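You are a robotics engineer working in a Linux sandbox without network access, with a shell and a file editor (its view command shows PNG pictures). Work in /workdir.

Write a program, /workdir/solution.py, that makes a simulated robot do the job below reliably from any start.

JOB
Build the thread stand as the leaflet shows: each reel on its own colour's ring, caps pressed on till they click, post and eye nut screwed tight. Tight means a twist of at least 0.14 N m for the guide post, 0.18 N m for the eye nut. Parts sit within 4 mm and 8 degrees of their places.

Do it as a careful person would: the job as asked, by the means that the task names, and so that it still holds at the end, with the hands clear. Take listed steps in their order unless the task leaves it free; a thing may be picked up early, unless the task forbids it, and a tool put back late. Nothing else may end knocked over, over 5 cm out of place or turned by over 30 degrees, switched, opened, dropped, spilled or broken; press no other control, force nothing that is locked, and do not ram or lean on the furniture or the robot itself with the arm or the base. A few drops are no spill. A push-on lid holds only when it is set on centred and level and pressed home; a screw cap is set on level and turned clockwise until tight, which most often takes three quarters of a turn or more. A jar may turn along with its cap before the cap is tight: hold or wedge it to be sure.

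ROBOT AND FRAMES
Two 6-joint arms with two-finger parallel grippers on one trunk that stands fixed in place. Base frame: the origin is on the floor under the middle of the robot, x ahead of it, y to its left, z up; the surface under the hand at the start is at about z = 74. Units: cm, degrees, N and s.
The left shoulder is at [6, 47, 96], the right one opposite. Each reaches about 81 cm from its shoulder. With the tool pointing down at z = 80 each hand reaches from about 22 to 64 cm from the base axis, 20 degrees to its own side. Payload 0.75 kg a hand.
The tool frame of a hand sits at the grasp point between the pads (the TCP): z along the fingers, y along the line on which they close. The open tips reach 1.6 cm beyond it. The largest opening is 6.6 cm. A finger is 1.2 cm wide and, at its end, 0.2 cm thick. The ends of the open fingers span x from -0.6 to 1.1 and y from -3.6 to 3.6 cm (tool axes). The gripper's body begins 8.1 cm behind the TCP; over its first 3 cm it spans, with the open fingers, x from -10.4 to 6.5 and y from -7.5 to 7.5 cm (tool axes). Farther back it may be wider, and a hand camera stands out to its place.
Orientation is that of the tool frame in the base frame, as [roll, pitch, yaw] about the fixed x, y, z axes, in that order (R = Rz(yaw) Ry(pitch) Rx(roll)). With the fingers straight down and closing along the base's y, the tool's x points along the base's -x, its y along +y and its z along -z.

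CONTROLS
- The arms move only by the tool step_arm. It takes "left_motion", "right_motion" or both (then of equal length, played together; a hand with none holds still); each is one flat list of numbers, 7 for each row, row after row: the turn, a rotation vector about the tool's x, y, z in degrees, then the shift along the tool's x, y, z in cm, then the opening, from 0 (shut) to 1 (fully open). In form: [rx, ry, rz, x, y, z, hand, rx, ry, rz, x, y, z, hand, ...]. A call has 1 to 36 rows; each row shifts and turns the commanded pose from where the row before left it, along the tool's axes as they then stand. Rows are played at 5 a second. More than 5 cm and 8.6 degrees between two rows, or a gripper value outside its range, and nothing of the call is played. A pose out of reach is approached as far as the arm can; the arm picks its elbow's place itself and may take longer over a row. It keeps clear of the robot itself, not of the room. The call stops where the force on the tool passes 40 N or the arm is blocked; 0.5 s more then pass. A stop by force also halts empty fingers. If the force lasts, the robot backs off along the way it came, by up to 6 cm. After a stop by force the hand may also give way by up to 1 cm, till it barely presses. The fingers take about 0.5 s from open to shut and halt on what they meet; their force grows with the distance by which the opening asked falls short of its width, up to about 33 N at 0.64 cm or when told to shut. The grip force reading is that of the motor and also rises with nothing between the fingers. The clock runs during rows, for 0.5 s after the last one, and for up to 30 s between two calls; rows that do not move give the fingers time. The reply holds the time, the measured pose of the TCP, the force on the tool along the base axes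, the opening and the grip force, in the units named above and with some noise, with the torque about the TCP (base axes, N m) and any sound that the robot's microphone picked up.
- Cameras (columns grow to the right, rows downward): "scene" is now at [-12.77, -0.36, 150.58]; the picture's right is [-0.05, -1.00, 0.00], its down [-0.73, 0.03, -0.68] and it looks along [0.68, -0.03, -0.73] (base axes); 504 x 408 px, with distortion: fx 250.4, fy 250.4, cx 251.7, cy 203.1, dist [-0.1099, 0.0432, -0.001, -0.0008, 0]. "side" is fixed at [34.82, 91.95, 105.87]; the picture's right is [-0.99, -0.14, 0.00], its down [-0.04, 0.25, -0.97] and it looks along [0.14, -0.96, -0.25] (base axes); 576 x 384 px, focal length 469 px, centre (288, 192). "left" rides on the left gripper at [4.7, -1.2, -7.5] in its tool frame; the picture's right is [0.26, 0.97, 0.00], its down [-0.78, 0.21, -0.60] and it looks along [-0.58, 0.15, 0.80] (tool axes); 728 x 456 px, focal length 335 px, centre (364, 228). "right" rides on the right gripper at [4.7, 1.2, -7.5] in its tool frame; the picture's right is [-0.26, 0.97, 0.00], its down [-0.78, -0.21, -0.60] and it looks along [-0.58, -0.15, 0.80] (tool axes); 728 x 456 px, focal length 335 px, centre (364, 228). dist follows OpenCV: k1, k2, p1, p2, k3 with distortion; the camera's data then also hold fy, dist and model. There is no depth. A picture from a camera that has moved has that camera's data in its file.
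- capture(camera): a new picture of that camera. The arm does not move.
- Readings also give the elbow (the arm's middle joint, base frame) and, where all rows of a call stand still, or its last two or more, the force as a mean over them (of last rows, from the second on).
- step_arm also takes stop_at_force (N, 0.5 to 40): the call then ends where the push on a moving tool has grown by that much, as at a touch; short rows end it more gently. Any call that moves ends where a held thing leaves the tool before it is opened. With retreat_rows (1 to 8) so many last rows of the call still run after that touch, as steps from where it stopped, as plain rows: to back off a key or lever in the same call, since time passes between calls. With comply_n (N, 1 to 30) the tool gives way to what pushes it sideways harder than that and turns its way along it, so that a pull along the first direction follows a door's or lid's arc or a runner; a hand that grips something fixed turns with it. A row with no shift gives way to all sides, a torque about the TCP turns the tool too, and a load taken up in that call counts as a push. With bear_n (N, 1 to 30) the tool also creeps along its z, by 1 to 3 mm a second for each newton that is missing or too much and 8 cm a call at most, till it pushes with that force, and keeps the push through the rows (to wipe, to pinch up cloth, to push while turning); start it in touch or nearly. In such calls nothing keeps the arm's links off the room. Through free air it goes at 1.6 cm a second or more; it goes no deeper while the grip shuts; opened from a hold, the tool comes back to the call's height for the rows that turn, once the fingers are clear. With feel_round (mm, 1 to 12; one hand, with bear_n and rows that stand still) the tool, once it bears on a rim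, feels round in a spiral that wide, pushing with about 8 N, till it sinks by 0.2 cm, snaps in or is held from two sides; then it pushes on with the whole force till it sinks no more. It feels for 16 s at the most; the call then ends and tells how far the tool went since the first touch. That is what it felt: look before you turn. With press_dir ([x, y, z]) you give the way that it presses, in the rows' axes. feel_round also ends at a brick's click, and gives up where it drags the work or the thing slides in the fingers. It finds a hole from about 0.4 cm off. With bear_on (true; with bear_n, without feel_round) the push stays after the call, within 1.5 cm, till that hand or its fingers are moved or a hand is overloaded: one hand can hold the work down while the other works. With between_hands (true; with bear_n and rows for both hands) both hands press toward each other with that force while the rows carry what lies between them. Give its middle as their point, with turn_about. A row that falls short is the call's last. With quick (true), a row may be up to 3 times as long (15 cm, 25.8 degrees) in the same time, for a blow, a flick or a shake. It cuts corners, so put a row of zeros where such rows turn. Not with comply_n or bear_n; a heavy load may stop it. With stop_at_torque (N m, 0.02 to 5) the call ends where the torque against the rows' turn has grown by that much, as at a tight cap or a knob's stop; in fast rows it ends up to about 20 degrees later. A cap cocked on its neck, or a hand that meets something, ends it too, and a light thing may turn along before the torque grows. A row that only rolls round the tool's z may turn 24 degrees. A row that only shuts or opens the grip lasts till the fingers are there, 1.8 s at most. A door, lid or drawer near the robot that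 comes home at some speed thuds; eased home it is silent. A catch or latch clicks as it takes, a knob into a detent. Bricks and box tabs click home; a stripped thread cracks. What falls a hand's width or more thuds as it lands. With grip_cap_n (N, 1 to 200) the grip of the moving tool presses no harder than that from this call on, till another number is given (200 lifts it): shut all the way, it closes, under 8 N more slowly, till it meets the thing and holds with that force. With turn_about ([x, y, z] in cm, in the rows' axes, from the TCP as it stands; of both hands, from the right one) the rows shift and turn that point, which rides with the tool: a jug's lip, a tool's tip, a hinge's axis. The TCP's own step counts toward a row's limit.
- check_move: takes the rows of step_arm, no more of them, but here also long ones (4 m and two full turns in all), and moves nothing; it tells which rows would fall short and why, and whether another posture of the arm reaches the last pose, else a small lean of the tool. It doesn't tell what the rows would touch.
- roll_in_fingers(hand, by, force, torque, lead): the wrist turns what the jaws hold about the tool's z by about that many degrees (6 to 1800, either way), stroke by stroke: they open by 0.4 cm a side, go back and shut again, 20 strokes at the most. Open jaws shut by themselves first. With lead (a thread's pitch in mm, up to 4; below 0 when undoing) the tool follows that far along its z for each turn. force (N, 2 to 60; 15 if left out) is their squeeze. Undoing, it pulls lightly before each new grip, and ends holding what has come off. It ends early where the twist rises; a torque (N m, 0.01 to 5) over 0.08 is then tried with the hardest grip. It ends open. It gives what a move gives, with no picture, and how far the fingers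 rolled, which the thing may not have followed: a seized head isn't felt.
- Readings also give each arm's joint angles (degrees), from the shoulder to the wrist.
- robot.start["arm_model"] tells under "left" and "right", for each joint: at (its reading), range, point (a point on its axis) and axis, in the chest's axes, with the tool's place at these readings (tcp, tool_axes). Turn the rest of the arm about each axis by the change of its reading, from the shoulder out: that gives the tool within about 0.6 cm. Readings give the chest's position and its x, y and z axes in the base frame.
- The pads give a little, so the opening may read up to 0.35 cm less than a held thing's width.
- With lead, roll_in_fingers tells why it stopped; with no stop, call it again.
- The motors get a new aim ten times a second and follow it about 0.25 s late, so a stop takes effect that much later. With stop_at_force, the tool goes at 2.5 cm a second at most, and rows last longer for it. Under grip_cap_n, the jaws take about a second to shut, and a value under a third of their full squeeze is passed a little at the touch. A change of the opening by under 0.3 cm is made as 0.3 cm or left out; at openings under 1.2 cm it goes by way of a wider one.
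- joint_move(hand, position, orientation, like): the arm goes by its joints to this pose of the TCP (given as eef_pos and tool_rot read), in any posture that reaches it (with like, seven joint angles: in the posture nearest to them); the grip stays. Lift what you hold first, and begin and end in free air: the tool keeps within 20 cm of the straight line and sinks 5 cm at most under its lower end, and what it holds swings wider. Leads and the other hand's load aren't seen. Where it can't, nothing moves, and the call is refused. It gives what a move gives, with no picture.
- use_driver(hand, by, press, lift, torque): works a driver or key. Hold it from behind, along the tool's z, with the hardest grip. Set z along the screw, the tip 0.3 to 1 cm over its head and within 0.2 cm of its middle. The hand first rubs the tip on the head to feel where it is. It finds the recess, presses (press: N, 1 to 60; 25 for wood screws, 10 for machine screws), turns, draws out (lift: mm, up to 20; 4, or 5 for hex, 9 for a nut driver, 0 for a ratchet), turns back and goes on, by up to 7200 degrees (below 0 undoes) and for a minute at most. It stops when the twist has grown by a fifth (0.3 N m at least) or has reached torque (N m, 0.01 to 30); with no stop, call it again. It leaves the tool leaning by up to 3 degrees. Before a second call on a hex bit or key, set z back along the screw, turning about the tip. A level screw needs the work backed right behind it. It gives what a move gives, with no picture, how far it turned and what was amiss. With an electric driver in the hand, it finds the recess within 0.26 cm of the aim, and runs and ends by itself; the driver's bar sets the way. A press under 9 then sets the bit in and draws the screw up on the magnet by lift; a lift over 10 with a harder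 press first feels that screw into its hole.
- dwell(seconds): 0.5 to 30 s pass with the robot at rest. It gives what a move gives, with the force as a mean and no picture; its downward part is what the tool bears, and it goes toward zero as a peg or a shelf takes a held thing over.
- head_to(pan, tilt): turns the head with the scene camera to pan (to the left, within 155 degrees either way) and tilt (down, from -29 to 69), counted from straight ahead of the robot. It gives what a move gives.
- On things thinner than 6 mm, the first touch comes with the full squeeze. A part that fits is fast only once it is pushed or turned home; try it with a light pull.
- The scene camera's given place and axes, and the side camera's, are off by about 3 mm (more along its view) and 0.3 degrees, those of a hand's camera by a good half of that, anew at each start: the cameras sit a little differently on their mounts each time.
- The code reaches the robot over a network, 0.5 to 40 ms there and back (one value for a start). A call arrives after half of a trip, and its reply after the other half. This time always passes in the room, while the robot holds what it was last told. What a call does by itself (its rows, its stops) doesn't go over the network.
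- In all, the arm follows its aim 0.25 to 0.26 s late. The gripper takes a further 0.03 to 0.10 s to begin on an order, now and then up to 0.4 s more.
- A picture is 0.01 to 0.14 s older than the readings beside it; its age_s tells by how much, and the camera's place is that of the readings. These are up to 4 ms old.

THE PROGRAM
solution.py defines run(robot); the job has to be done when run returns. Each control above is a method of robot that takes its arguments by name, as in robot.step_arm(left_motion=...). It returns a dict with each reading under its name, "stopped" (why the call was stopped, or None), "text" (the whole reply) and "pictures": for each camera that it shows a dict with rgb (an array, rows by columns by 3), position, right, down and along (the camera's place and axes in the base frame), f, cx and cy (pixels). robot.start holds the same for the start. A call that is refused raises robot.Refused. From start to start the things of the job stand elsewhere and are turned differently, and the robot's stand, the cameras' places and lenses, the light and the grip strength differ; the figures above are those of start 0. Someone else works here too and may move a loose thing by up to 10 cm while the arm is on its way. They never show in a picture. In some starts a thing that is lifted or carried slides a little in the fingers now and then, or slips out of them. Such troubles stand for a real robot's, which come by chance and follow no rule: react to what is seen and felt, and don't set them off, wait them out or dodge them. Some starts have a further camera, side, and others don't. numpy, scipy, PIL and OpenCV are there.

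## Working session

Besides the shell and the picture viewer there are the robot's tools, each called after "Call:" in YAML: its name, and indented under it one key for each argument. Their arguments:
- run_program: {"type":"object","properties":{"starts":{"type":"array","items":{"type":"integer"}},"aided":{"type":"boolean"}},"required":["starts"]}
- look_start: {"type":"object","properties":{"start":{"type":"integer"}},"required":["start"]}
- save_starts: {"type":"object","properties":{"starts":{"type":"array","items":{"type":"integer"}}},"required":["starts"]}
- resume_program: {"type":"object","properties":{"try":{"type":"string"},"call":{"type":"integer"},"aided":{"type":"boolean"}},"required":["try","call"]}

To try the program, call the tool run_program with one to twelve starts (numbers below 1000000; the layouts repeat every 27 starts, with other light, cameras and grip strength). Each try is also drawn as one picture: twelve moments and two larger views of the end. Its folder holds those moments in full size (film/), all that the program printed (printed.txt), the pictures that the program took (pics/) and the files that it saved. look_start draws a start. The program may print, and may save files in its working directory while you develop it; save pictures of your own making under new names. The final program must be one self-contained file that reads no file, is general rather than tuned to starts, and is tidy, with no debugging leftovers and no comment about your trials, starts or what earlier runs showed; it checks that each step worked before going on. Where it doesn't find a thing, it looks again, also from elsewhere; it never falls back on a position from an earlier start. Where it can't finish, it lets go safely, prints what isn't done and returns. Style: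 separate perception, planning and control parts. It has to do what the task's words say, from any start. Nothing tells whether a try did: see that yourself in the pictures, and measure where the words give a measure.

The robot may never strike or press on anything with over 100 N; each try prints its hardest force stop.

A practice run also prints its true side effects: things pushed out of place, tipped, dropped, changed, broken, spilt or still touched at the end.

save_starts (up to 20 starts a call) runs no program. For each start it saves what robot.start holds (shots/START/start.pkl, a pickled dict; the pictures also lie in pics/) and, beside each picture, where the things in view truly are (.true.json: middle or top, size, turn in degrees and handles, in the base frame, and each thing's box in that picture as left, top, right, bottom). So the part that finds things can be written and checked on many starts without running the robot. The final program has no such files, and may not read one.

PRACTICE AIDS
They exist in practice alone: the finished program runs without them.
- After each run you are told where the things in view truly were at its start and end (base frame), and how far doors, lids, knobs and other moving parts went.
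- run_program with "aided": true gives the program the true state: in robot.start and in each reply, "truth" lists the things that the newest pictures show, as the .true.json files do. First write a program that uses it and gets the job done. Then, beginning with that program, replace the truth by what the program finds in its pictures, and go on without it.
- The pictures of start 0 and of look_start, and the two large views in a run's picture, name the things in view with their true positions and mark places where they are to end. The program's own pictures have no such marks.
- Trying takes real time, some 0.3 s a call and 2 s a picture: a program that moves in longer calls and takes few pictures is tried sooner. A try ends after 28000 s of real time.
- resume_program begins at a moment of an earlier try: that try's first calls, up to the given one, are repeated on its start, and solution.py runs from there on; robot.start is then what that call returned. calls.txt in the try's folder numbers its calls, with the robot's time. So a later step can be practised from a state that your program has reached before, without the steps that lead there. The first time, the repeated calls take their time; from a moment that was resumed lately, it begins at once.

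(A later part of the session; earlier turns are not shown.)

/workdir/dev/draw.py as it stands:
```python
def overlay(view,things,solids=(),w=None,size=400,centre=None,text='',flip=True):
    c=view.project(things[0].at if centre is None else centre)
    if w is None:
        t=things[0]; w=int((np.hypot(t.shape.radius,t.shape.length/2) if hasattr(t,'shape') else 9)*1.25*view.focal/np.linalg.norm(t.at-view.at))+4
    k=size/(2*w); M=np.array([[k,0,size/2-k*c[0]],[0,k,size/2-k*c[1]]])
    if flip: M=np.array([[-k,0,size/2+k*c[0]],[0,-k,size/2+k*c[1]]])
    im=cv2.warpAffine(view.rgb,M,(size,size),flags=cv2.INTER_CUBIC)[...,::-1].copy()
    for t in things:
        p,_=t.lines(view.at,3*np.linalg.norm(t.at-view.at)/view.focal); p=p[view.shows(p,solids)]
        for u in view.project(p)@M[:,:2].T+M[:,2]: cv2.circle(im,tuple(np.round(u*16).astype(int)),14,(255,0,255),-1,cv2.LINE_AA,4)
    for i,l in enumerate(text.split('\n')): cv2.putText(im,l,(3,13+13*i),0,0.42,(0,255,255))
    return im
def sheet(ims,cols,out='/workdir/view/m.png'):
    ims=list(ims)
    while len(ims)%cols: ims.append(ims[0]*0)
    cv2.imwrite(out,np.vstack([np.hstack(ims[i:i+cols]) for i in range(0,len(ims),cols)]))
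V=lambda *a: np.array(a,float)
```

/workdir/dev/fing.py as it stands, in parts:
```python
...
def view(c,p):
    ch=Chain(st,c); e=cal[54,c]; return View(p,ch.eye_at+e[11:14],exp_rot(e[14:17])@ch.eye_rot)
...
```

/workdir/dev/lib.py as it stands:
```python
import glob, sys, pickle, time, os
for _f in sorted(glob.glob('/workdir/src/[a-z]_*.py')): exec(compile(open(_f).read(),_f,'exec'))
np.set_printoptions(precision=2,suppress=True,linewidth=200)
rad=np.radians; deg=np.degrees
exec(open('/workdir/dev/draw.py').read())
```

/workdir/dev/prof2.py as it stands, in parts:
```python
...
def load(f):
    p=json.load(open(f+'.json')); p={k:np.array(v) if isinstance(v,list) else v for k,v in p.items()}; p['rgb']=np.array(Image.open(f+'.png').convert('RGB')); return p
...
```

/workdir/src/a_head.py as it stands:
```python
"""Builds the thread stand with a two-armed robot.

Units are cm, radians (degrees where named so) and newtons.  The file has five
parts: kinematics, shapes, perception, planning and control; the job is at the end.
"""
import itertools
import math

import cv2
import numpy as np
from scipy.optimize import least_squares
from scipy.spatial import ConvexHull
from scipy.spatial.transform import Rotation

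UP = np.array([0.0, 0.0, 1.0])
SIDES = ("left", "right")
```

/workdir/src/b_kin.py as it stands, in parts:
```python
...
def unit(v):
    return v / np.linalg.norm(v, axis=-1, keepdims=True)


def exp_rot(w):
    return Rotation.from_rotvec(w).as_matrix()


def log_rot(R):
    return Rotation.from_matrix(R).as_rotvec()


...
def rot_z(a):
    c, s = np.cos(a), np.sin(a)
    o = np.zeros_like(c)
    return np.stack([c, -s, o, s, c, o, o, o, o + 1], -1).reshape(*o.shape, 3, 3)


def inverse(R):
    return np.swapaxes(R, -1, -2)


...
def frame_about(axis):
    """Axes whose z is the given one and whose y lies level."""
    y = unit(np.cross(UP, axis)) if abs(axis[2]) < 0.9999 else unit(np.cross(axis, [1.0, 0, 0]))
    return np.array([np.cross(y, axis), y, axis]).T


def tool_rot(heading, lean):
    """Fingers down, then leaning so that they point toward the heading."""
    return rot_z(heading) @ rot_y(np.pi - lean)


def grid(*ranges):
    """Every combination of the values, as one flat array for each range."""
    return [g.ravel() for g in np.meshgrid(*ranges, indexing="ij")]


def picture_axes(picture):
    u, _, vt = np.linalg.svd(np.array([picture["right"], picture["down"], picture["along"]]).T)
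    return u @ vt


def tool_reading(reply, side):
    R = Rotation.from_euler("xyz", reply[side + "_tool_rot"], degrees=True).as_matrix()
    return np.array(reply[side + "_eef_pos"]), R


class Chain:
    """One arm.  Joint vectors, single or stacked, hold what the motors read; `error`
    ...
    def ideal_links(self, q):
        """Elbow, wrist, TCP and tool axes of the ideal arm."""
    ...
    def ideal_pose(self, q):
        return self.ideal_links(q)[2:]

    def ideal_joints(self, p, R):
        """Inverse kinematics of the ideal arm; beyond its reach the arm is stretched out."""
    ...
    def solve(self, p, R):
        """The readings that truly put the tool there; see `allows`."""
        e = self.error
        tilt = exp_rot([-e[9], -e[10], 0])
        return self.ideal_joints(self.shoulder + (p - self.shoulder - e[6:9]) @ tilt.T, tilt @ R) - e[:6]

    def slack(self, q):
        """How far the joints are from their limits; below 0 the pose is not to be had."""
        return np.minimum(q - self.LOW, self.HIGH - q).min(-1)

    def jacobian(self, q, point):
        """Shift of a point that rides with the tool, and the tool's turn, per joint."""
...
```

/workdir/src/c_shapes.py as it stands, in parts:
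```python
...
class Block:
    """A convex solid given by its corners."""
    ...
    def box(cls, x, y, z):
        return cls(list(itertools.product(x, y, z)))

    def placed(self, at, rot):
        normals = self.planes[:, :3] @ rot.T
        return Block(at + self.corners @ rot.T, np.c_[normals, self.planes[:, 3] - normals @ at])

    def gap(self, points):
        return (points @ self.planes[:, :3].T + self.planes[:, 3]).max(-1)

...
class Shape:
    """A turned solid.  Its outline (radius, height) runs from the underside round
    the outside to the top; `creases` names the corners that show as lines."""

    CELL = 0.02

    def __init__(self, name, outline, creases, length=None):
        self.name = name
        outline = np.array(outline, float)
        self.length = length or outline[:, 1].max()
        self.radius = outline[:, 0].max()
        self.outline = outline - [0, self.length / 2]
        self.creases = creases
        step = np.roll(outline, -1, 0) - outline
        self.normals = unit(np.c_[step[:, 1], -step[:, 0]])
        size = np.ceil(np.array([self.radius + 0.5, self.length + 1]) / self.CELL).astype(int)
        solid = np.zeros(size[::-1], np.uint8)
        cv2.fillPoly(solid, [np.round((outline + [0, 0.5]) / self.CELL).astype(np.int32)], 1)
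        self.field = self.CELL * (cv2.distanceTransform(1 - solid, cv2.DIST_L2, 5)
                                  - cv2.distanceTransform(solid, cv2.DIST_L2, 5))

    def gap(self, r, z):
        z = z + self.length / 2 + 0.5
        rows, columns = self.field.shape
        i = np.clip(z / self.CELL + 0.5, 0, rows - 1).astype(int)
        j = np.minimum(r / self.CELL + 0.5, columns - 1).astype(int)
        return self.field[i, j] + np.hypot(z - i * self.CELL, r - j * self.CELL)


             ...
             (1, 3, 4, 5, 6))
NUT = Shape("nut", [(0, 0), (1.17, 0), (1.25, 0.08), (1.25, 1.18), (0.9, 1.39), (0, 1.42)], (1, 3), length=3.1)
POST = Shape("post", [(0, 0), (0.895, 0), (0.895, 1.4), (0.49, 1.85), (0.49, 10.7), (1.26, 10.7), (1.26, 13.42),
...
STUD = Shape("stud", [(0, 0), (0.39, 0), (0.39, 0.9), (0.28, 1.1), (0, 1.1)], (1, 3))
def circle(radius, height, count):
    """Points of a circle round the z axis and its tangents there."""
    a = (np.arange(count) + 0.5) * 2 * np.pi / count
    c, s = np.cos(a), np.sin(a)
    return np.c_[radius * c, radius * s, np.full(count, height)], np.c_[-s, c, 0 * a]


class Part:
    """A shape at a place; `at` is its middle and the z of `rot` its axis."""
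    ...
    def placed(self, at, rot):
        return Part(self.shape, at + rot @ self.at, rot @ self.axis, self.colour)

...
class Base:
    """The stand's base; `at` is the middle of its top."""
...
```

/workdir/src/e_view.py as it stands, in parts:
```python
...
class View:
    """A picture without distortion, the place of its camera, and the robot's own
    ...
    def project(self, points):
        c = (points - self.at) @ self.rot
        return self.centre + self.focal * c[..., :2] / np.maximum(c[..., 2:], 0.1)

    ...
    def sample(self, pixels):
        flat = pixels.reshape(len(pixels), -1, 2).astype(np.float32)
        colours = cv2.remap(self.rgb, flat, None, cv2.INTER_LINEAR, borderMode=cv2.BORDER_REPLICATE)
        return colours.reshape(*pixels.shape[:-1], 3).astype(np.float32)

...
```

View /workdir/view/m.png

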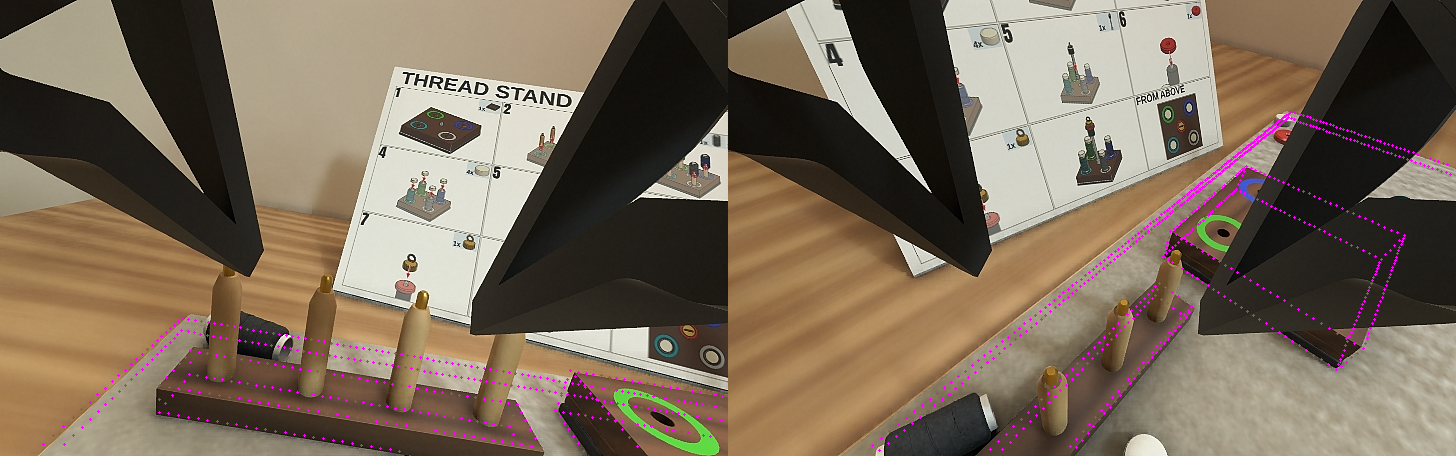

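```bash
cd /workdir; cat >> src/c_shapes.py <<'E'


class Mat:
    """The felted board that the kit comes on, with the spindles' rack and the post's
    peg; `at` is the middle of its top."""

    HALF = np.array([15.5, 35.5])
    THICK = 1.1
    BODY = Block.box((-HALF[0], HALF[0]), (-HALF[1], HALF[1]), (-THICK, 0))
    RACK = Block.box((6.5, 9.5), (11.5, 31.5), (0, 1.55))
    SPINDLES = np.array([[8, y, 0.1] for y in (14, 19, 24, 29)])
    PEG = np.array([8, -14, 0])

    def __init__(self, at, rot):
        self.at, self.rot = np.array(at, float), rot

    def solids(self):
        peg = Part(STUD, self.at + self.rot @ self.PEG + STUD.length / 2 * UP)
        return [self.BODY.placed(self.at, self.rot), self.RACK.placed(self.at, self.rot), peg]

    def inside(self, points):
        """How far inside its border the points lie, seen from above."""
        return (self.HALF - np.abs((points - self.at) @ self.rot)[..., :2]).min(-1)

    def lines(self, eye, spacing):
        corners = np.array([[1, 1, 0], [1, -1, 0], [-1, -1, 0], [-1, 1, 0]]) * np.r_[self.HALF, 0]
        sides = np.roll(corners, -1, 0) - corners
        points = (corners[:, None] + np.linspace(0.03, 0.97, 50)[:, None] * sides[:, None]).reshape(-1, 3)
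        return self.at + points @ self.rot.T, np.repeat(unit(sides), 50, 0) @ self.rot.T


class Gripper:
    """The hand's solids in its tool frame."""

    WIDEST = 6.6
    TIP = np.array([0.47, 0.0, 1.45])      # midway between the fingers' end edges
    BLADE = Block([(x, y, 1.5) for x in (-0.03, 0.97) for y in (0, 0.25)]
                  + [(x, y, -4.3) for x in (-1.0, 2.35) for y in (0.45, 2.5)])
    ROOT = Block([(x, y, -4.3) for x in (-1.0, 2.35) for y in (0.45, 2.5)] + [(3.25, y, -5.5) for y in (0.7, 3.5)]
                 + [(x, y, -8.1) for x in (-1.7, 3.25) for y in (0.7, 4.2)])
    BODY = [Block.box((-3, 2.5), (-7.5, 7.5), (-12, -8.1)), Block.box((-10.4, -2), (-4, 4), (-14, -8.1)),
            Block.box((2.5, 6.5), (-3, 3), (-11, -7.2)), Block.box((-3.5, 3.5), (-3.5, 3.5), (-24, -11))]

    @classmethod
    def fingers(cls, opening, blocks=(BLADE, ROOT)):
        return [block.placed(np.array([0, sign * opening / 2, 0]), np.diag([1.0, sign, 1]))
                for block in blocks for sign in (1, -1)]

    @classmethod
    @functools.cache
    def dots(cls, opening):
        """Points that stand for the blades, and sparser ones for the rest."""
        return (np.vstack([b.dots(0.7) for b in cls.fingers(opening, [cls.BLADE])]),
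                np.vstack([b.dots(2.0) for b in cls.fingers(opening, [cls.ROOT]) + cls.BODY]))


def link(a, b, half):
    """A square bar from a to b."""
    return Block.box((-half, half), (-half, half), (-half, np.linalg.norm(b - a) + half)).placed(a, frame_about(unit(b - a)))


class Bench:
    """What is known of the table top."""

    TABLE = 74.0
    FELT = TABLE + Mat.THICK
    BASE_TOP = FELT + Base.HEIGHT
    TRUNK = Block.box((-30, 18.5), (-80, 80), (60, 83.5))

    def __init__(self, mat, base, leaflet):
        self.mat, self.base, self.leaflet = mat, base, leaflet
        self.parts = []

    def solids(self, *without):
        fixed = [self.TRUNK, *self.leaflet, *self.mat.solids(), *([] if self.base in without else self.base.solids())]
        return fixed + [part for part in self.parts if part not in without]

    def floor(self, points):
        return np.where(self.mat.inside(points) > 0, self.FELT, self.TABLE)
E
python3 - <<'E'
s=open('/workdir/src/c_shapes.py').read()
s=s.replace('''    def gap(self, points):
        return (points @ self.planes''','''    def dots(self, spacing):
        """Its corners, and points about that far apart between them."""
        between = np.vstack([np.linspace(a, b, int(np.linalg.norm(b - a) / spacing) + 2)
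                             for a, b in itertools.combinations(self.corners, 2)])
        between = between[self.gap(between) > -0.01]
        first = np.unique(np.floor(between / spacing), axis=0, return_index=True)[1]
        return np.vstack([self.corners, between[first]])

    def gap(self, points):
        return (points @ self.planes''')
s=s.replace('''    def gap(self, points):
        d = points - self.at''','''    def dots(self, spacing):
        """Points about that far apart all over it."""
        return self.at + self.shape.dots(spacing) @ self.rot.T

    def gap(self, points):
        d = points - self.at''')
s=s.replace('''    def gap(self, r, z):''','''    @functools.cache
    def dots(self, spacing):
        hull = self.outline if self.eye is None else np.vstack([self.outline[:-1], self.eye])
        rims = np.vstack([np.linspace(a, b, int(np.linalg.norm(b - a) / spacing) + 2)[1:]
                          for a, b in zip(hull, hull[1:])])
        return np.vstack([circle(r, z, int(2 * np.pi * r / spacing) + 1)[0] for r, z in rims])

    def gap(self, r, z):''')
s=s.replace('''    the outside to the top; `creases` names the corners that show as lines."""''','''    the outside to the top; `creases` names the corners that show as lines.  `eye` is
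    the outer radius of a ring that stands on its top."""''')
s=s.replace('''    def __init__(self, name, outline, creases, length=None):
        self.name = name
        outline = np.array(outline, float)
        self.length = length or outline[:, 1].max()
''','''    def __init__(self, name, outline, creases, eye=0):
        self.name = name
        outline = np.array(outline, float)
        self.length = outline[:, 1].max() + 2 * eye
        arc = np.linspace(0.5, np.pi, 6)
        self.eye = np.c_[eye * np.sin(arc), self.length / 2 - eye * (1 + np.cos(arc))] if eye else None
''')
s=s.replace("(1, 3), length=3.1)","(1, 3), eye=0.84)")
open('/workdir/src/c_shapes.py','w').write(s)
s=open('/workdir/src/a_head.py').read()
s=s.replace("import itertools","import functools\nimport itertools")
open('/workdir/src/a_head.py','w').write(s)
E
cat > src/f_find.py <<'E'


class Plan:
    """A picture laid out flat on a level, as seen from above; rows run along x."""

    def __init__(self, view, centre, half, z, cell):
        self.cell = cell
        x, y = (c + np.arange(-int(h / cell), int(h / cell) + 1) * cell for c, h in zip(centre, half))
        self.points = np.stack(np.broadcast_arrays(x[:, None], y, z), -1)
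        self.tone = np.log(view.sample(view.project(self.points)) + 8)

    def kernel(self, half):
        """Offsets (x, y) of the cells of a filter that reaches that far."""
        steps = np.arange(-int(half / self.cell), int(half / self.cell) + 1) * self.cell
        return np.stack(np.meshgrid(steps, steps, indexing="ij"), -1)

    @staticmethod
    def contrast(image, inner, outer):
        return cv2.filter2D(image, -1, (inner / inner.sum() - outer / outer.sum()).astype(np.float32))

    def shifted(self, image, offset):
        move = np.array([[1, 0, -offset[1] / self.cell], [0, 1, -offset[0] / self.cell]])
        return cv2.warpAffine(image, move, image.shape[1::-1])

    def peak(self, image):
        cell = np.unravel_index(image.argmax(), image.shape)
        return image[cell], self.points[cell]


WORK_MIDDLE, WORK_HALF = (53, 0), (33, 62)
RING_TONES = np.array([[-0.22, 0.72, 0.03], [-0.45, 0.11, 1.15], [0.46, 0.75, 1.01], [-0.3, 0.6, 0.85]])


def find_base(view, centre, half, rises=(0,), yaws=np.radians(np.arange(0, 360, 4))):
    """The base by its four rings, whose colours stand out from the wood round them."""
    best = (0, None)
    for rise in rises:
        plan = Plan(view, centre, half, Bench.BASE_TOP + rise, 0.3)
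        r = np.linalg.norm(plan.kernel(3), axis=-1)
        step = plan.contrast(plan.tone, (r > 1.65) & (r < 2.25), (r > 2.5) & (r < 3))
        rings = []
        for tone in RING_TONES:
            share = step @ tone / (tone @ tone)
            stray = np.linalg.norm(step - share[..., None] * tone, axis=-1) / np.linalg.norm(tone)
            rings.append(np.clip(share - stray, 0, 1).astype(np.float32))
        for yaw in yaws:
            found = [plan.shifted(ring, rot_z(yaw) @ hole) for ring, hole in zip(rings, Base.HOLES)]
            score, at = plan.peak(sum(np.sqrt(f) for f in found))
            if score > best[0]:
                best = (score, Base(at, rot_z(yaw)))
    return best[1] if best[0] > 1.7 else None


def find_mat(view):
    """The mat by its border, where grey felt meets the table's wood."""
    plan = Plan(view, WORK_MIDDLE, WORK_HALF, Bench.FELT, 0.5)
    grey = plan.tone[..., 2] - plan.tone[..., 0]
    offsets = plan.kernel(42)
    best = (0, None)
    for yaw in np.radians(np.arange(-30, 31, 1.5)):
        inside = (Mat.HALF - np.abs(offsets @ rot_z(yaw)[:2, :2])).min(-1)
        score, at = plan.peak(plan.contrast(grey, (inside > 0) & (inside < 2), (inside < 0) & (inside > -2)))
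        if score > best[0]:
            best = (score, Mat(at, rot_z(yaw)))
    return best[1] if best[0] > 0.15 else None


def find_leaflet(view, mat):
    """The leaflet, a big white sheet that leans back from its lower edge, as solids."""
    plan = Plan(view, WORK_MIDDLE, WORK_HALF, Bench.TABLE, 0.5)
    felt = np.median(plan.tone[mat.inside(plan.points) > 2], 0)
    tone = plan.tone - felt
    white = (tone[..., 0] - tone[..., 2] < 0.2) & (tone[..., 2] > 0.1) & (mat.inside(plan.points) < -1.5)
    white = cv2.morphologyEx(white.astype(np.uint8), cv2.MORPH_CLOSE, np.ones((2, 2)))
    white = cv2.morphologyEx(white * (plan.points[..., 0] > mat.at[0]), cv2.MORPH_OPEN, np.ones((5, 7)))
    count, labels, stats, _ = cv2.connectedComponentsWithStats(white)
    if count < 2 or stats[1:, cv2.CC_STAT_AREA].max() * plan.cell ** 2 < 200:
        return []
    sheet = labels == 1 + stats[1:, cv2.CC_STAT_AREA].argmax()
    columns = np.flatnonzero(sheet.any(0))
    edge = plan.points[sheet.argmax(0)[columns], columns]
    turns = rot_z(np.radians(np.arange(-40, 41)))
    depths = edge @ turns[..., 0].T
    turn = turns[(np.abs(depths - np.percentile(depths, 30, 0)) < 0.6).sum(0).argmax()]
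    edge = edge @ turn
    front = np.percentile(edge[:, 0], 30)
    ends = edge[edge[:, 0] < front + 3, 1]
    corners = [(front + back, y, Bench.TABLE + up) for back, up in ((-0.5, 0), (5, 31), (20, 31), (20, 0))
               for y in (ends.min() - 1, ends.max() + 1)]
    return [Block(np.array(corners) @ turn.T)]


class Calibration:
    """Learns how both arms differ from their readings, from what their cameras see of
    the base.  The base may have stood in several places."""

    ARM_SPREAD = np.r_[np.radians([2.5] * 6), [0.5] * 3, np.radians([0.25] * 2), [0.12] * 3, np.radians([0.2] * 3)]
    ARM_NOISE = np.diag(np.square([0.035] * 3 + [0.001] * 3))

    def __init__(self, chains):
        self.chains = chains
        self.sightings = {side: [] for side in chains}
        self.guess = np.zeros(34)
        self.spread = np.tile(self.ARM_SPREAD, 2)
        self.values = self.guess.copy()

    def add_place(self, base, spread):
        place = [*base.at[:2], math.atan2(base.rot[1, 0], base.rot[0, 0])]
        self.guess, self.values = np.r_[self.guess, place], np.r_[self.values, place]
        self.spread = np.r_[self.spread, spread, spread, 0.03 * spread]

    def add(self, side, q, view, fit):
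        axes = np.kron(np.eye(2), view.rot)
        doubt = np.linalg.inv(axes.T @ fit.information @ axes) + self.ARM_NOISE
        self.sightings[side].append((q, len(self.values) - 3, (fit.thing.at - view.at) @ view.rot,
                                     view.rot.T @ fit.thing.rot, np.linalg.cholesky(np.linalg.inv(doubt)).T))
        self.values = least_squares(self.misses, self.values, x_scale=self.spread, loss="soft_l1", f_scale=3,
                                    max_nfev=12).x
        for chain, error in zip(self.chains.values(), self.values[:34].reshape(2, 17)):
            chain.error = error

    def misses(self, values):
        misses = [(values - self.guess) / self.spread]
        for (side, chain), error in zip(self.chains.items(), values[:34].reshape(2, 17)):
            if self.sightings[side]:
                q, place, at, rot, weight = map(np.array, zip(*self.sightings[side]))
                eye_at, eye_rot = chain.eye(q, error)
                base_at = np.c_[values[place], values[place + 1], np.full(len(q), Bench.BASE_TOP)]
                miss = np.c_[np.einsum("ni,nij->nj", base_at - eye_at, eye_rot) - at,
                             log_rot(inverse(eye_rot) @ rot_z(values[place + 2]) @ inverse(rot))]
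                misses.append(np.einsum("nij,nj->ni", weight, miss).ravel())
        return np.concatenate(misses)

    @property
    def base(self):
        x, y, yaw = self.values[-3:]
        return Base([x, y, Bench.BASE_TOP], rot_z(yaw))
E
cat > src/h_plan.py <<'E'


# =============================================================================
# Planning
# =============================================================================

class Room:
    """The height of what stands on the table, for telling where a hand is free."""

    CELL = 0.2
    CORNER = np.array([0.0, -80.0])
    SIZE = (500, 800)

    def __init__(self, solids):
        self.height = np.full(self.SIZE, Bench.TABLE, np.float32)
        self.widened = {}
        for solid in solids:
            if isinstance(solid, Part):
                dots = solid.dots(0.12)
                np.maximum.at(self.height, self.cells(dots), dots[:, 2])
                continue
            rows, columns = self.cells(solid.corners)
            span = np.s_[rows.min():rows.max() + 1, columns.min():columns.max() + 1]
            xy = self.CORNER + (np.moveaxis(np.mgrid[span], 0, -1) + 0.5) * self.CELL
            roofs = solid.planes[solid.planes[:, 2] > 0.01]
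            top = (-(xy @ roofs[:, :2].T + roofs[:, 3]) / roofs[:, 2]).min(-1)
            under = solid.gap(np.dstack([xy, top])) < 0.01
            self.height[span] = np.maximum(self.height[span], top * under)

    def cells(self, points):
        cell = ((points[..., :2] - self.CORNER) / self.CELL).astype(np.int32)
        return np.clip(cell[..., 0], 0, self.SIZE[0] - 1), np.clip(cell[..., 1], 0, self.SIZE[1] - 1)

    def above(self, points, margin):
        """How high the points are above all that is within `margin` sideways."""
        size = 2 * round(margin / self.CELL) + 1
        if size not in self.widened:
            self.widened[size] = cv2.dilate(self.height, cv2.getStructuringElement(cv2.MORPH_ELLIPSE, (size, size)))
        return points[..., 2] - self.widened[size][self.cells(points)]

    def clearance(self, p, R, opening, margin, held=None):
        """How far the tool could sink from each of these poses."""
        blades, rest = Gripper.dots(round(opening, 1))
        if held is not None:
            blades = np.vstack([blades, held.dots(0.6)])
        low = [self.above(p[:, None] + dots @ inverse(R), reach).min(1) - spare
               for dots, reach, spare in ((blades, margin, 0), (rest, margin + 0.8, 0.4))]
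        return np.minimum(*low)


def rising(chain, q, height, step=1.0):
    """Joint vectors that take the tool straight up from q."""
    p, R = chain.pose(q)
    rises = np.linspace(0, height, int(abs(height) / step) + 2)
    return np.clip(chain.solve(p + rises[:, None] * UP, R), np.minimum(chain.LOW, q), np.maximum(chain.HIGH, q))


def between(chain, q0, q1):
    """Joint vectors from q0 to q1, closer together at both ends."""
    p, R = chain.ideal_pose(np.linspace(q0, q1, 9))
    steps = np.maximum(np.linalg.norm(np.diff(p, axis=0), axis=1) / 3.6,
                       np.linalg.norm(log_rot(inverse(R[:-1]) @ R[1:]), axis=1) / np.radians(7))
    t = np.linspace(0, 1, int(max(8 * steps.max(), np.abs(q1 - q0).max() / np.radians(8))) + 4)
    return q0 + (t - 0.08 * np.sin(2 * np.pi * t))[:, None] * (q1 - q0)


def route(chain, room, q0, q1, opening, held=None, margin=1.5):
    """The lowest way up from q0, across, and down to q1, as three legs; None if there is none."""
    def free(path):
        fine = np.vstack([path, (path[1:] + path[:-1]) / 2])
        return room.clearance(*chain.pose(fine), opening, margin, held).min() > margin

    rises = (0, 1.5, 3, 5, 7, 10, 13, 17, 22)
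    ups = [[leg for leg in (rising(chain, q, h, 2.0) for h in rises) if free(leg[-1:])] for q in (q0, q1)]
    for up, down in sorted(itertools.product(*ups), key=lambda legs: sum(chain.pose(leg[-1])[0][2] for leg in legs)):
        across = between(chain, up[-1], down[-1])
        if free(across):
            return up, across, down[::-1]
    return None


SIGHT = np.array([-0.34, 0.0, 0.94])    # the way from a hand's camera through the gap between its fingers


def viewpoints(chain, room, point, distances, margin, leans=(-30, -15, 0, 15, 30, 42)):
    """Joint vectors from which the hand's camera has the point in plain sight."""
    heading, lean, distance = grid(np.radians(np.arange(0, 360, 15)), np.radians(leans), distances)
    R = tool_rot(heading, lean)
    sight = unit(SIGHT - [0, chain.eye_at[1] / 9, 0])
    eye = point - distance[:, None] * (R @ sight)
    p = eye - R @ chain.eye_at
    q = chain.solve(p, R)
    good = chain.slack(q) > 0.05
    good[good] = room.clearance(p[good], R[good], Gripper.WIDEST, margin) > margin
    return q[good]


def effort(q0, q1):
    return np.abs((q1 - q0) * [2.5, 2, 1.5, 1, 1, 0.8]).max(-1) + 0.2 * np.abs(q1 - q0).sum(-1)


def unlike(choices, first, count):
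    """So many of the joint vectors as differ most, in an order that is quick to go through."""
    chosen = [first]
    for _ in range(count):
        apart = np.linalg.norm((choices[:, None] - np.array(chosen)) * [2, 2, 2, 1, 1.5, 0.8], axis=-1).min(1)
        chosen.append(choices[apart.argmax()])
    tour = [chosen.pop(0)]
    while chosen:
        tour.append(chosen.pop(int(effort(tour[-1], np.array(chosen)).argmin())))
    return tour[1:]
E
cat > src/m_hand.py <<'E'


# =============================================================================
# Control
# =============================================================================

class Hand:
    """Moves one arm so that the real tool, not the read one, gets where it is sent."""

    FRICTION = np.radians([0.2, 0.6, 0.55, 0.3, 0.15, 0.4])   # how far a moving joint trails its aim
    STIFFNESS = np.array([43, 265, 227, 10.4, 37, 10.4])       # N m per radian

    def __init__(self, robot, side):
        self.robot, self.side = robot, side
        self.chain = Chain(robot.start, side)
        self.sag = np.zeros(6)          # aim minus reading, friction apart
        self.held = None                # the part between the fingers, in the tool frame
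        self.sounds = ""
        self.take(robot.start, rebase=True)
        self.opening = self.width

    @property
    def width(self):
        return self.reply[self.side + "_grip_width"]

    @property
    def force(self):
        return np.array(self.reply.get(self.side + "_mean force", self.reply[self.side + "_ft_force"]))

    def pose(self):
        return self.chain.pose(self.q)

    def solids(self):
        """The whole arm, roughly."""
        elbow, wrist, _, _ = self.chain.ideal_links(self.q + self.chain.error[:6])
        hand = [block.placed(*self.pose()) for block in Gripper.fingers(self.width) + Gripper.BODY]
        return [link(self.chain.shoulder, elbow, 7), link(elbow, wrist, 5), *hand]

    def take(self, reply, rebase=False):
        """Take in a reply's readings; after a stop the aim starts anew from them."""
        self.reply = reply
        self.sounds += " ".join(line for line in reply["text"].splitlines() if line.startswith("heard"))
        self.q = self.chain.ideal_joints(*tool_reading(reply, self.side))
        if rebase or reply["stopped"] or "out of reach" in reply["text"]:
            self.goal = self.q.copy()   # where the joints should be
            self.aim = self.q.copy()    # what the motors are told
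            self.way = np.zeros(6)      # the way each joint moved last
            return False
        return True

    def look(self):
        picture = self.robot.capture(camera=self.side)["pictures"][self.side]
        R = picture_axes(picture) @ self.chain.eye_rot.T
        self.q = self.chain.ideal_joints(picture["position"] - R @ self.chain.eye_at, R)
        return View(picture, *self.chain.eye(self.q), [f.placed(*self.pose()) for f in Gripper.fingers(self.width)])

    def play(self, aims, rest=0, **options):
        """One row for each aim, more where a row would be too long.  True if all ran."""
        opening = min(1.0, max(0.0, self.opening / Gripper.WIDEST))
        rows, after = [], []
        p0, R0 = self.chain.ideal_pose(self.aim)
        for aim in aims:
            p1, R1 = self.chain.ideal_pose(aim)
            turn = log_rot(R0.T @ R1)
            n = int(max(np.linalg.norm(p1 - p0) / 4.8, np.degrees(np.linalg.norm(turn)) / 8.4)) + 1
            for k in range(n):
                shift = (R0 @ exp_rot(turn * k / n)).T @ (p1 - p0) / n
                rows.append([*np.degrees(turn / n), *shift, opening])
                after.append(aim)
            p0, R0 = p1, R1
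        rows += [[0, 0, 0, 0, 0, 0, opening]] * rest
        after += [after[-1] if after else self.aim] * rest
        calls = math.ceil(len(rows) / 36)
        for batch in np.array_split(np.arange(len(rows)), calls):
            motion = [float(v) for k in batch for v in rows[k]]
            reply = self.robot.step_arm(**{self.side + "_motion": motion}, **options)
            self.aim = after[batch[-1]].copy()
            if not self.take(reply):
                return False
        return True

    def follow(self, path, rest=1, free=True, **options):
        """Go through these joint vectors, leading each joint by its friction."""
        aims, moved = [], np.zeros(6)
        for q in path:
            step = q - self.goal
            moved = np.where(step * moved >= 0, moved + step, step)
            self.way = np.clip(self.way + step / np.radians(0.05), -1, 1)
            self.goal = q.copy()
            aims.append(q + self.sag + self.FRICTION * self.way)
        done = self.play(aims, rest, **options)
        if done and free:
            sure = np.abs(moved) > np.radians(1.0)
            self.sag += np.clip(self.goal - self.q, -0.02, 0.02) * np.where(sure, 0.7, 0.0)
        return done

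    def travel(self, room, q, margin=1.5):
        """Go to these joints over whatever is in the way."""
        legs = route(self.chain, room, self.goal, q, max(self.opening, self.width), self.held, margin)
        if legs is None:
            return False
        legs = [leg for leg in legs if np.abs(leg[-1] - leg[0]).max() > 1e-3]
        return not legs or self.follow(np.vstack(legs))

    def line(self, p, R=None, step=2.5, **options):
        """Straight line of the TCP, `step` cm a row."""
        p0, R0 = self.chain.pose(self.goal)
        turn = log_rot(R0.T @ (R0 if R is None else R))
        n = int(max(np.linalg.norm(p - p0) / step, np.degrees(np.linalg.norm(turn)) / 7)) + 1
        t = np.arange(1, n + 1)[:, None] / n
        return self.follow(self.chain.solve(p0 + (p - p0) * t, R0 @ exp_rot(turn * t)), **options)

    def trim(self, p, R, point=None, tolerance=0.06, height=0.15, tries=6):
        """Bring a point of the tool (tool axes) to where it is at the pose p, R.
        The big joints stick and slip, so the last millimetres are left to the small ones."""
        point = np.zeros(3) if point is None else point
        weight = np.array([1, 1, tolerance / height, 1.5, 1.5, 1.0])
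        for _ in range(tries):
            now, Rn = self.pose()
            at = now + Rn @ point
            miss = np.r_[p + R @ point - at, log_rot(R @ Rn.T)]
            if np.hypot(*miss[:2]) < tolerance and abs(miss[2]) < height and np.linalg.norm(miss[3:]) < 0.03:
                return True
            J = self.chain.jacobian(self.q, at) * weight[:, None]
            for used in ([0, 3, 4, 5], [0, 1, 3, 4, 5], [0, 2, 3, 4, 5], [0, 1, 2, 3, 4, 5]):
                step = np.zeros(6)
                step[used] = np.linalg.solve(J[:, used].T @ J[:, used] + np.eye(len(used)), J[:, used].T @ (miss * weight))
                left = miss - J @ step / weight
                if np.hypot(*left[:2]) < tolerance / 2 and abs(left[2]) < 0.8 * height and np.linalg.norm(left[3:]) < 0.025:
                    break
            way = np.clip(step / np.radians(0.05), -1, 1)
            self.goal, self.way = self.q + step, way
            before = self.q
            if not self.play([self.goal + self.sag + self.FRICTION * way], 1):
                return False
            self.sag += np.clip(step - (self.q - before), -0.01, 0.01) * 0.6 * np.abs(way)
        return False

    def grip(self, opening, **options):
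        self.opening = opening
        self.play([], 4, **options)
        return self.width
E
cat > dev/t2.py <<'E'
exec(open('/workdir/dev/lib.py').read())
import json
print([len(d) for d in Gripper.dots(3.0)])
ims=[]
for s in range(40):
    st=pickle.load(open(f'shots/{s}/start.pkl','rb')); p=st['pictures']['scene']; v=View(p,p['position'],picture_axes(p))
    T={}
    for f in glob.glob(f'shots/{s}/pics/*.true.json'):
        for t in json.load(open(f))['things']: T[t['name']]=t
    t0=time.time(); b=find_base(v,WORK_MIDDLE,WORK_HALF); t1=time.time(); m=find_mat(v); t2=time.time(); l=find_leaflet(v,m); t3=time.time()
    tb=T['thread stand base']; yaw=lambda b:deg(math.atan2(b.rot[1,0],b.rot[0,0]))
    if b: f=Fit(b,[v],[],[.5,.5,.01,.001,.001,.05],(4,3))
    fm=Fit(m,[v],[],[.5,.5,.01,.001,.001,.02],(4,3))
    print(s,b and (b.at-tb['centre'])[:2],b and round((yaw(b)-tb['yaw']+90)%360-180,1),round(f.support,2),(m.at+m.rot@Mat.PEG-T['guide post']['centre'])[:2],round(yaw(m),1),round(fm.support,2),l and l[0].corners[:2,:2].ravel(),np.diff([t0,t1,t2,t3]) if s==0 else '')
E
python3 dev/t2.py
```

```text
[165, 328]
0 [-0.63 -0.3 ] 0.1 0.57 [-8.85  0.25] -0.1 0.22 [] [0.18 0.19 0.01]
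1 [-0.79  0.01] -0.0 0.6 [-9.06  8.76] -0.3 0.14 [ 67.32 -28.31  63.25  -5.2 ] 
2 [-0.7  -0.12] -0.5 0.69 [-9.8  -0.89] -0.0 0.17 [ 62.99 -12.91  63.83  11.02] 
3 [-0.64 -0.06] 0.2 0.72 [-10.02  -0.81] -0.1 0.19 [66.96 -9.1  63.56 12.36] 
4 [ 0.29 -0.06] 0.0 0.72 [-9.23 -0.67] -0.6 0.22 [ 65.41 -21.32  69.27   0.56] 
5 [-0.11 -0.38] -0.4 0.7 [-9.5  -1.27] -0.5 0.2 [62.38 -3.87 65.97 25.38] 
6 [0.16 0.27] -0.1 0.61 [-14.29  -0.44] 1.5 0.13 [ 68.99 -12.95  70.74  20.54] 
7 [-0.44  0.35] 0.2 0.66 [-9.67 -0.64] 0.1 0.21 [ 65.52 -10.97  66.31  11.59] 
8 [-0.29 -0.32] -0.3 0.69 [-9.41  0.52] -0.1 0.21 [63.44 -7.99 63.6   1.5 ] 
9 [-0.46  0.2 ] 0.2 0.71 [-15.05   1.31] 0.1 0.14 [ 70.76 -12.53  69.95  10.48] 
10 [-0.55 -0.28] 0.4 0.6 [-14.79  -1.15] -1.2 0.1 [71.04 -6.56 66.97 26.57] 
11 [-0.33  0.03] -0.4 0.56 [-8.62 -2.29] -0.4 0.12 [65.  -8.5 65.  16. ] 
12 [ 0.18 -0.24] 0.1 0.75 [-9.33  0.11] -0.5 0.22 [ 64.68 -24.95  66.99   8.04] 
13 [0.54 0.24] 0.0 0.74 [-10.07  -0.57] 0.7 0.14 [63.02 -0.43 64.49 20.54] 
14 [-0.34 -0.25] 0.1 0.67 [-9.61 -1.33] 0.2 0.2 [65.35  0.08 66.04 10.  ] 
15 [-0.57 -0.54] 0.3 0.78 [-9.59  3.74] 0.5 0.13 [ 62. -16.  62.  17.] 
16 [-0.16  0.15] 0.4 0.76 [-9.66 -0.56] -0.5 0.19 [ 65.54 -13.4   68.16  11.54] 
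17 [-0.23 -0.13] 0.2 0.76 [-9.45 -0.89] 0.1 0.22 [62.16 -7.97 62.97 15.09] 
18 [-0.77  0.43] 0.3 0.53 [-14.92   1.36] 0.1 0.11 [ 50.95 -33.96  51.83  -8.92] 
19 [-0.36 -0.21] 0.1 0.66 [-14.85  -1.06] -1.1 0.12 [ 51.38 -32.96  52.31  -6.44] 
20 [-0.29  0.14] 0.3 0.78 [-9.56  1.01] -0.1 0.22 [64.78 -1.91 66.17  7.99] 
21 [-0.63  0.44] -0.1 0.71 [-9.94  1.52] -0.2 0.18 [ 64.53 -11.83  68.39   8.04] 
22 [-1.03 -0.7 ] 0.2 0.59 [-9.14  0.15] 0.2 0.19 [62.43 -4.43 64.07 19.  ] 
23 [-0.19 -0.36] 0.2 0.69 [-9.84  0.47] -0.7 0.17 [] 
24 [0.17 0.04] -0.8 0.78 [-9.39 -0.82] -0.6 0.22 [ 64.17 -19.03  63.42   2.43] 
25 [-0.73  0.29] 0.6 0.56 [-14.42  -0.61] 1.5 0.1 [] 
26 [ 0.34 -0.59] 0.3 0.6 [-9.64 -1.36] -0.8 0.15 [] 
27 [-0.48  0.06] 0.1 0.63 [-9.55  0.91] 0.3 0.22 [63.24 -3.33 65.24  6.08] 
28 [-0.24  0.06] -0.1 0.73 [-9.68  8.12] -0.5 0.18 [ 68.29 -28.45  63.79  -5.31] 
29 [0.12 0.48] 0.3 0.65 [-9.36 -0.52] 0.0 0.17 [63.95 -9.46 64.7  12.01] 
30 [0.66 0.77] 0.4 0.67 [-11.12   0.16] 0.0 0.11 [ 69.3  -12.05  65.53   9.34] 
31 [ 0.29 -0.56] 0.2 0.71 [-10.06   3.79] 0.5 0.09 [ 63.57 -32.97  69.19   2.56] 
32 [ 0.32 -0.43] -0.5 0.77 [-9.64  0.04] 0.0 0.18 [63.33 -4.38 65.94 20.51] 
33 [-0.35 -0.37] -0.1 0.76 [-14.64  -1.18] -0.5 0.14 [ 68.92 -13.48  70.09  20.07] 
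34 [-0.56 -0.24] -0.1 0.78 [-8.68 -1.06] 0.1 0.23 [65.53 -0.92 66.67 12.03] 
35 [-0.18 -0.19] 0.1 0.73 [-9.52  0.66] -0.3 0.18 [63.52 -8.03 62.66 16.49] 
36 [-0.2   0.05] 0.5 0.77 [-15.19   0.98] -1.0 0.14 [ 50.38 -37.96  51.3  -11.49] 
37 [0.24 0.07] 0.5 0.71 [1.35 0.58] -0.3 0.45 [] 
38 [-0.24 -0.1 ] -0.1 0.63 [-9.33 -2.3 ] 0.1 0.14 [65.32 -8.95 66.05  1.5 ] 
39 [-0.87  0.47] -0.0 0.71 [-8.85 -0.41] 0.3 0.22 [ 63.46 -23.93  65.77   9.05] 
```

```bash
cd /workdir; python3 - <<'E'
s=open('/workdir/src/f_find.py').read()
s=s.replace("""        return cv2.filter2D(image, -1, (inner / inner.sum() - outer / outer.sum()).astype(np.float32))""","""        kernel = (inner / inner.sum() - outer / outer.sum()).astype(np.float32)
        return cv2.filter2D(image, -1, kernel, borderType=cv2.BORDER_REPLICATE)""")
s=s.replace("""    grey = plan.tone[..., 2] - plan.tone[..., 0]
""","""    grey = plan.tone[..., 2] - plan.tone[..., 0]
    grey = np.clip(grey, *np.percentile(grey, (25, 75)))
""")
open('/workdir/src/f_find.py','w').write(s)
E
sed -i 's/l and l\[0\].corners\[:2,:2\].ravel(),//' dev/t2.py; python3 dev/t2.py | cut -d']' -f2- | awk '{printf "%s | ", $0} NR%3==0{print ""}'
```

```text
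 |  0.1 0.57 [0.61 0.23] -0.1 0.41 [0.17 0.18 0.01] |  -0.0 0.6 [ 0.53 -0.72] -0.1 0.37  | 
 -0.5 0.69 [0.66 0.7 ] -0.2 0.39  |  0.2 0.72 [ 0.76 -0.78] 0.2 0.38  |  0.0 0.72 [ 1.45 -0.69] -0.2 0.46  | 
 -0.4 0.7 [1.22 0.49] -0.5 0.43  |  -0.1 0.61 [ 1.39 -0.45] -0.2 0.43  |  0.2 0.66 [ 0.95 -0.61] 0.1 0.39  | Traceback (most recent call last):
  File "/workdir/dev/t2.py", line 10, in <module>
    t0=time.time(); b=find_base(v,WORK_MIDDLE,WORK_HALF); t1=time.time(); m=find_mat(v); t2=time.time(); l=find_leaflet(v,m); t3=time.time()
                                                                                                           ~~~~~~~~~~~~^^^^^
  File "/workdir/src/f_find.py", line 73, in find_leaflet
    felt = np.median(plan.tone[mat.inside(plan.points) > 2], 0)
                               ^^^^^^^^^^
AttributeError: 'NoneType' object has no attribute 'inside'
```

```bash
cd /workdir; python3 - <<'E'
s=open('/workdir/src/f_find.py').read()
s=s.replace("""    grey = np.clip(grey, *np.percentile(grey, (25, 75)))
""","""    wood, felt = np.percentile(grey, (20, 85))
    grey = np.clip((grey - wood) / (felt - wood), 0, 1)
""").replace("if best[0] > 0.15 else","if best[0] > 0.35 else")
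open('/workdir/src/f_find.py','w').write(s)
E
python3 dev/t2.py | cut -d']' -f2- | awk '{printf "%s | ", $0} NR%4==0{print ""}'
cat > src/p_job.py <<'E'


# =============================================================================
# The job
# =============================================================================

class Trouble(Exception):
    """A step didn't work."""


class Worker:
    """Both hands, and what they know of the bench."""

    def __init__(self, robot):
        self.robot = robot
        self.hands = [Hand(robot, side) for side in SIDES]
        self.calibration = Calibration({hand.side: hand.chain for hand in self.hands})
        self.bench = None

    # ---- moving about

    def room(self, *without):
        return Room(self.bench.solids(*without))

    def parked(self, hand):
        return hand.chain.ideal_joints(hand.chain.shoulder * [1, 1.08, 1] + [25, 0, 8], tool_rot(0.0, 0.0))

    def park(self, hand):
        if np.abs(hand.goal - self.parked(hand)).max() > 0.05:
            self.move(hand, self.parked(hand), alone=False)

    def move(self, hand, q, room=None, margin=1.5, alone=True):
        for other in self.hands:
            if alone and other is not hand:
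                self.park(other)
        if not hand.travel(room or self.room(), q, margin):
            raise Trouble(f"the {hand.side} hand found no free way")

    # ---- looking

    def overview(self):
        picture = self.robot.capture(camera="scene")["pictures"]["scene"]
        return View(picture, picture["position"], picture_axes(picture), [s for h in self.hands for s in h.solids()])

    def find_bench(self):
        for hand in self.hands:
            up = rising(hand.chain, hand.goal, max(0.0, 106 - hand.pose()[0][2]), 2.0)
            hand.opening = Gripper.WIDEST
            hand.follow(np.vstack([up, between(hand.chain, up[-1], self.parked(hand))]))
        for pan, tilt in ((0, 50), (12, 44), (-12, 56)):
            self.robot.head_to(pan=pan, tilt=tilt)
            view = self.overview()
            mat, base = find_mat(view), find_base(view, WORK_MIDDLE, WORK_HALF)
            if mat and base:
                Fit(base, [view], [], [0.5, 0.5, 0.01, 0.001, 0.001, 0.05], (4, 3))
                self.bench = Bench(mat, base, find_leaflet(view, mat))
                self.bench.parts = ([Part(SPINDLE, mat.at + mat.rot @ foot + SPINDLE.length / 2 * UP) for foot in Mat.SPINDLES]
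                                    + [Part(POST, mat.at + mat.rot @ Mat.PEG + POST.length / 2 * UP)])
                return view
        raise Trouble("the kit isn't to be seen")

    def sight_base(self, hand, view, doubt):
        """Fit the base's rings in a hand's picture; `doubt` is how far off it may seem to be."""
        base = self.bench.base
        yaw = math.atan2(base.rot[1, 0], base.rot[0, 0])
        seen = find_base(view, base.at[:2], (10 + doubt, 10 + doubt), np.arange(-doubt, doubt + 0.1, 1.0),
                         yaw + np.radians(np.arange(-2 * doubt, 2 * doubt + 1, 3)))
        if seen is None:
            return None
        fit = Fit(seen, [view], self.bench.parts, [2, 2, 2, 0.1, 0.1, 0.1], (10, 7, 5, 3, 2, 2))
        return fit if fit.support > 0.6 and fit.count > 150 else None

    def calibrate(self, hand, count):
        """Look at the base from postures that differ widely, the first ones from well above it."""
        for distances, margin, doubt, views in (((32, 38), 7, 6, 2), ((20, 26, 32), 3, 2, count)):
            room = self.room()
            choices = viewpoints(hand.chain, room, self.bench.base.at, distances, margin)
            choices = choices[np.abs(choices[:, 3]) < 1.5]
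            tour = unlike(choices, hand.goal, views) if doubt < 6 else choices[np.argsort(effort(hand.goal, choices))[:12:6]]
            for q in tour:
                self.move(hand, q, room, margin)
                view = hand.look()
                fit = self.sight_base(hand, view, doubt)
                self.note(hand, view, fit)
                if fit:
                    self.calibration.add(hand.side, hand.q, view, fit)
                    self.bench.base = self.calibration.base
E
cat > solution.py <<'E'
exec(open('/workdir/dev/lib.py').read())
class Rec:
    def __init__(s,robot): s.r=robot; s.start=robot.start; s.Refused=robot.Refused; s.n=0; s.truth=None
    def __getattr__(s,n):
        def f(**k):
            r=getattr(s.r,n)(**k); s.n+=1
            if n!='capture':
                s.time=r['time']
                x=[l for l in r['text'].split('\n') if not l.startswith(('left_','right_','chest','head','time','left joints','right joints'))]
                if x or r['stopped']: print('   #%d'%s.n,n,r['stopped'],str(x)[:200])
            else: s.pic=r['pictures'][k['camera']]
            s.truth=r.get('truth') or s.truth
            return r
        return f
def run(robot):
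    r=Rec(robot); w=Worker(r); out=[]; sup=[]
    def note(hand,view,fit,tag='cal'):
        out.append(dict(n=r.n,tag=tag,side=hand.side if hand else 'scene',q=hand and hand.q,width=hand and hand.width,pic={k:v for k,v in r.pic.items() if k!='rgb'}))
        if tag=='cal': sup.append(fit and int(fit.support*100))
    w.note=note
    v=w.find_bench(); note(None,v,None,'scene'); truth=r.dwell(seconds=0.5)['truth']; first=(w.bench.base.at,w.bench.base.rot,w.bench.mat.at,w.bench.mat.rot)
    w.calibration.add_place(w.bench.base,0.6)
    known={}
    for t in truth: known[tuple(t['centre'])]=t
    for h in w.hands:
        w.calibrate(h,7); t1=r.time
        sg=1 if h.side=='left' else -1; room=w.room()
        pts=[(V(*t['centre']),(19,)) for t in truth if t['centre'][1]*sg>-2*sg*0 and t['name'] not in('thread stand base','spindle')]+[(V(58,22*sg,76),(30,)),(V(62,38*sg,76),(30,)),(V(36,15*sg,76),(30,))]
        while pts:
            C=[viewpoints(h.chain,room,p,d+(d[0]+5,),2.5,(-15,0,15,30)) for p,d in pts]
            E=[effort(h.goal,c).min() if len(c) else 99 for c in C]; i=int(np.argmin(E)); p,d=pts.pop(i)
            if E[i]==99: print('no view',p); continue
            w.move(h,C[i][effort(h.goal,C[i]).argmin()],room); note(h,h.look(),None,'look' if d[0]<25 else 'sweep')
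    w.park(h); note(None,w.overview(),None,'scene'); truth2=r.dwell(seconds=0.5)['truth']
    print(sup,np.round(np.median(np.abs(w.calibration.misses(w.calibration.values)[37:])),2),r.time)
    pickle.dump(dict(views=out,truth=truth,truth2=truth2,first=first,values=w.calibration.values,sight=w.calibration.sightings,start={k:({c:{a:b for a,b in p.items() if a!='rgb'} for c,p in v.items()} if k=='pictures' else v) for k,v in robot.start.items()}),open('survey.pkl','wb'))
E
```

```text
 |  0.1 0.57 [0.61 0.23] -0.1 0.41 [0.18 0.19 0.01] | Traceback (most recent call last):
  File "/workdir/dev/t2.py", line 10, in <module>
    t0=time.time(); b=find_base(v,WORK_MIDDLE,WORK_HALF); t1=time.time(); m=find_mat(v); t2=time.time(); l=find_leaflet(v,m); t3=time.time()
                                                                                                           ~~~~~~~~~~~~^^^^^
  File "/workdir/src/f_find.py", line 74, in find_leaflet
    felt = np.median(plan.tone[mat.inside(plan.points) > 2], 0)
                               ^^^^^^^^^^
AttributeError: 'NoneType' object has no attribute 'inside'
```

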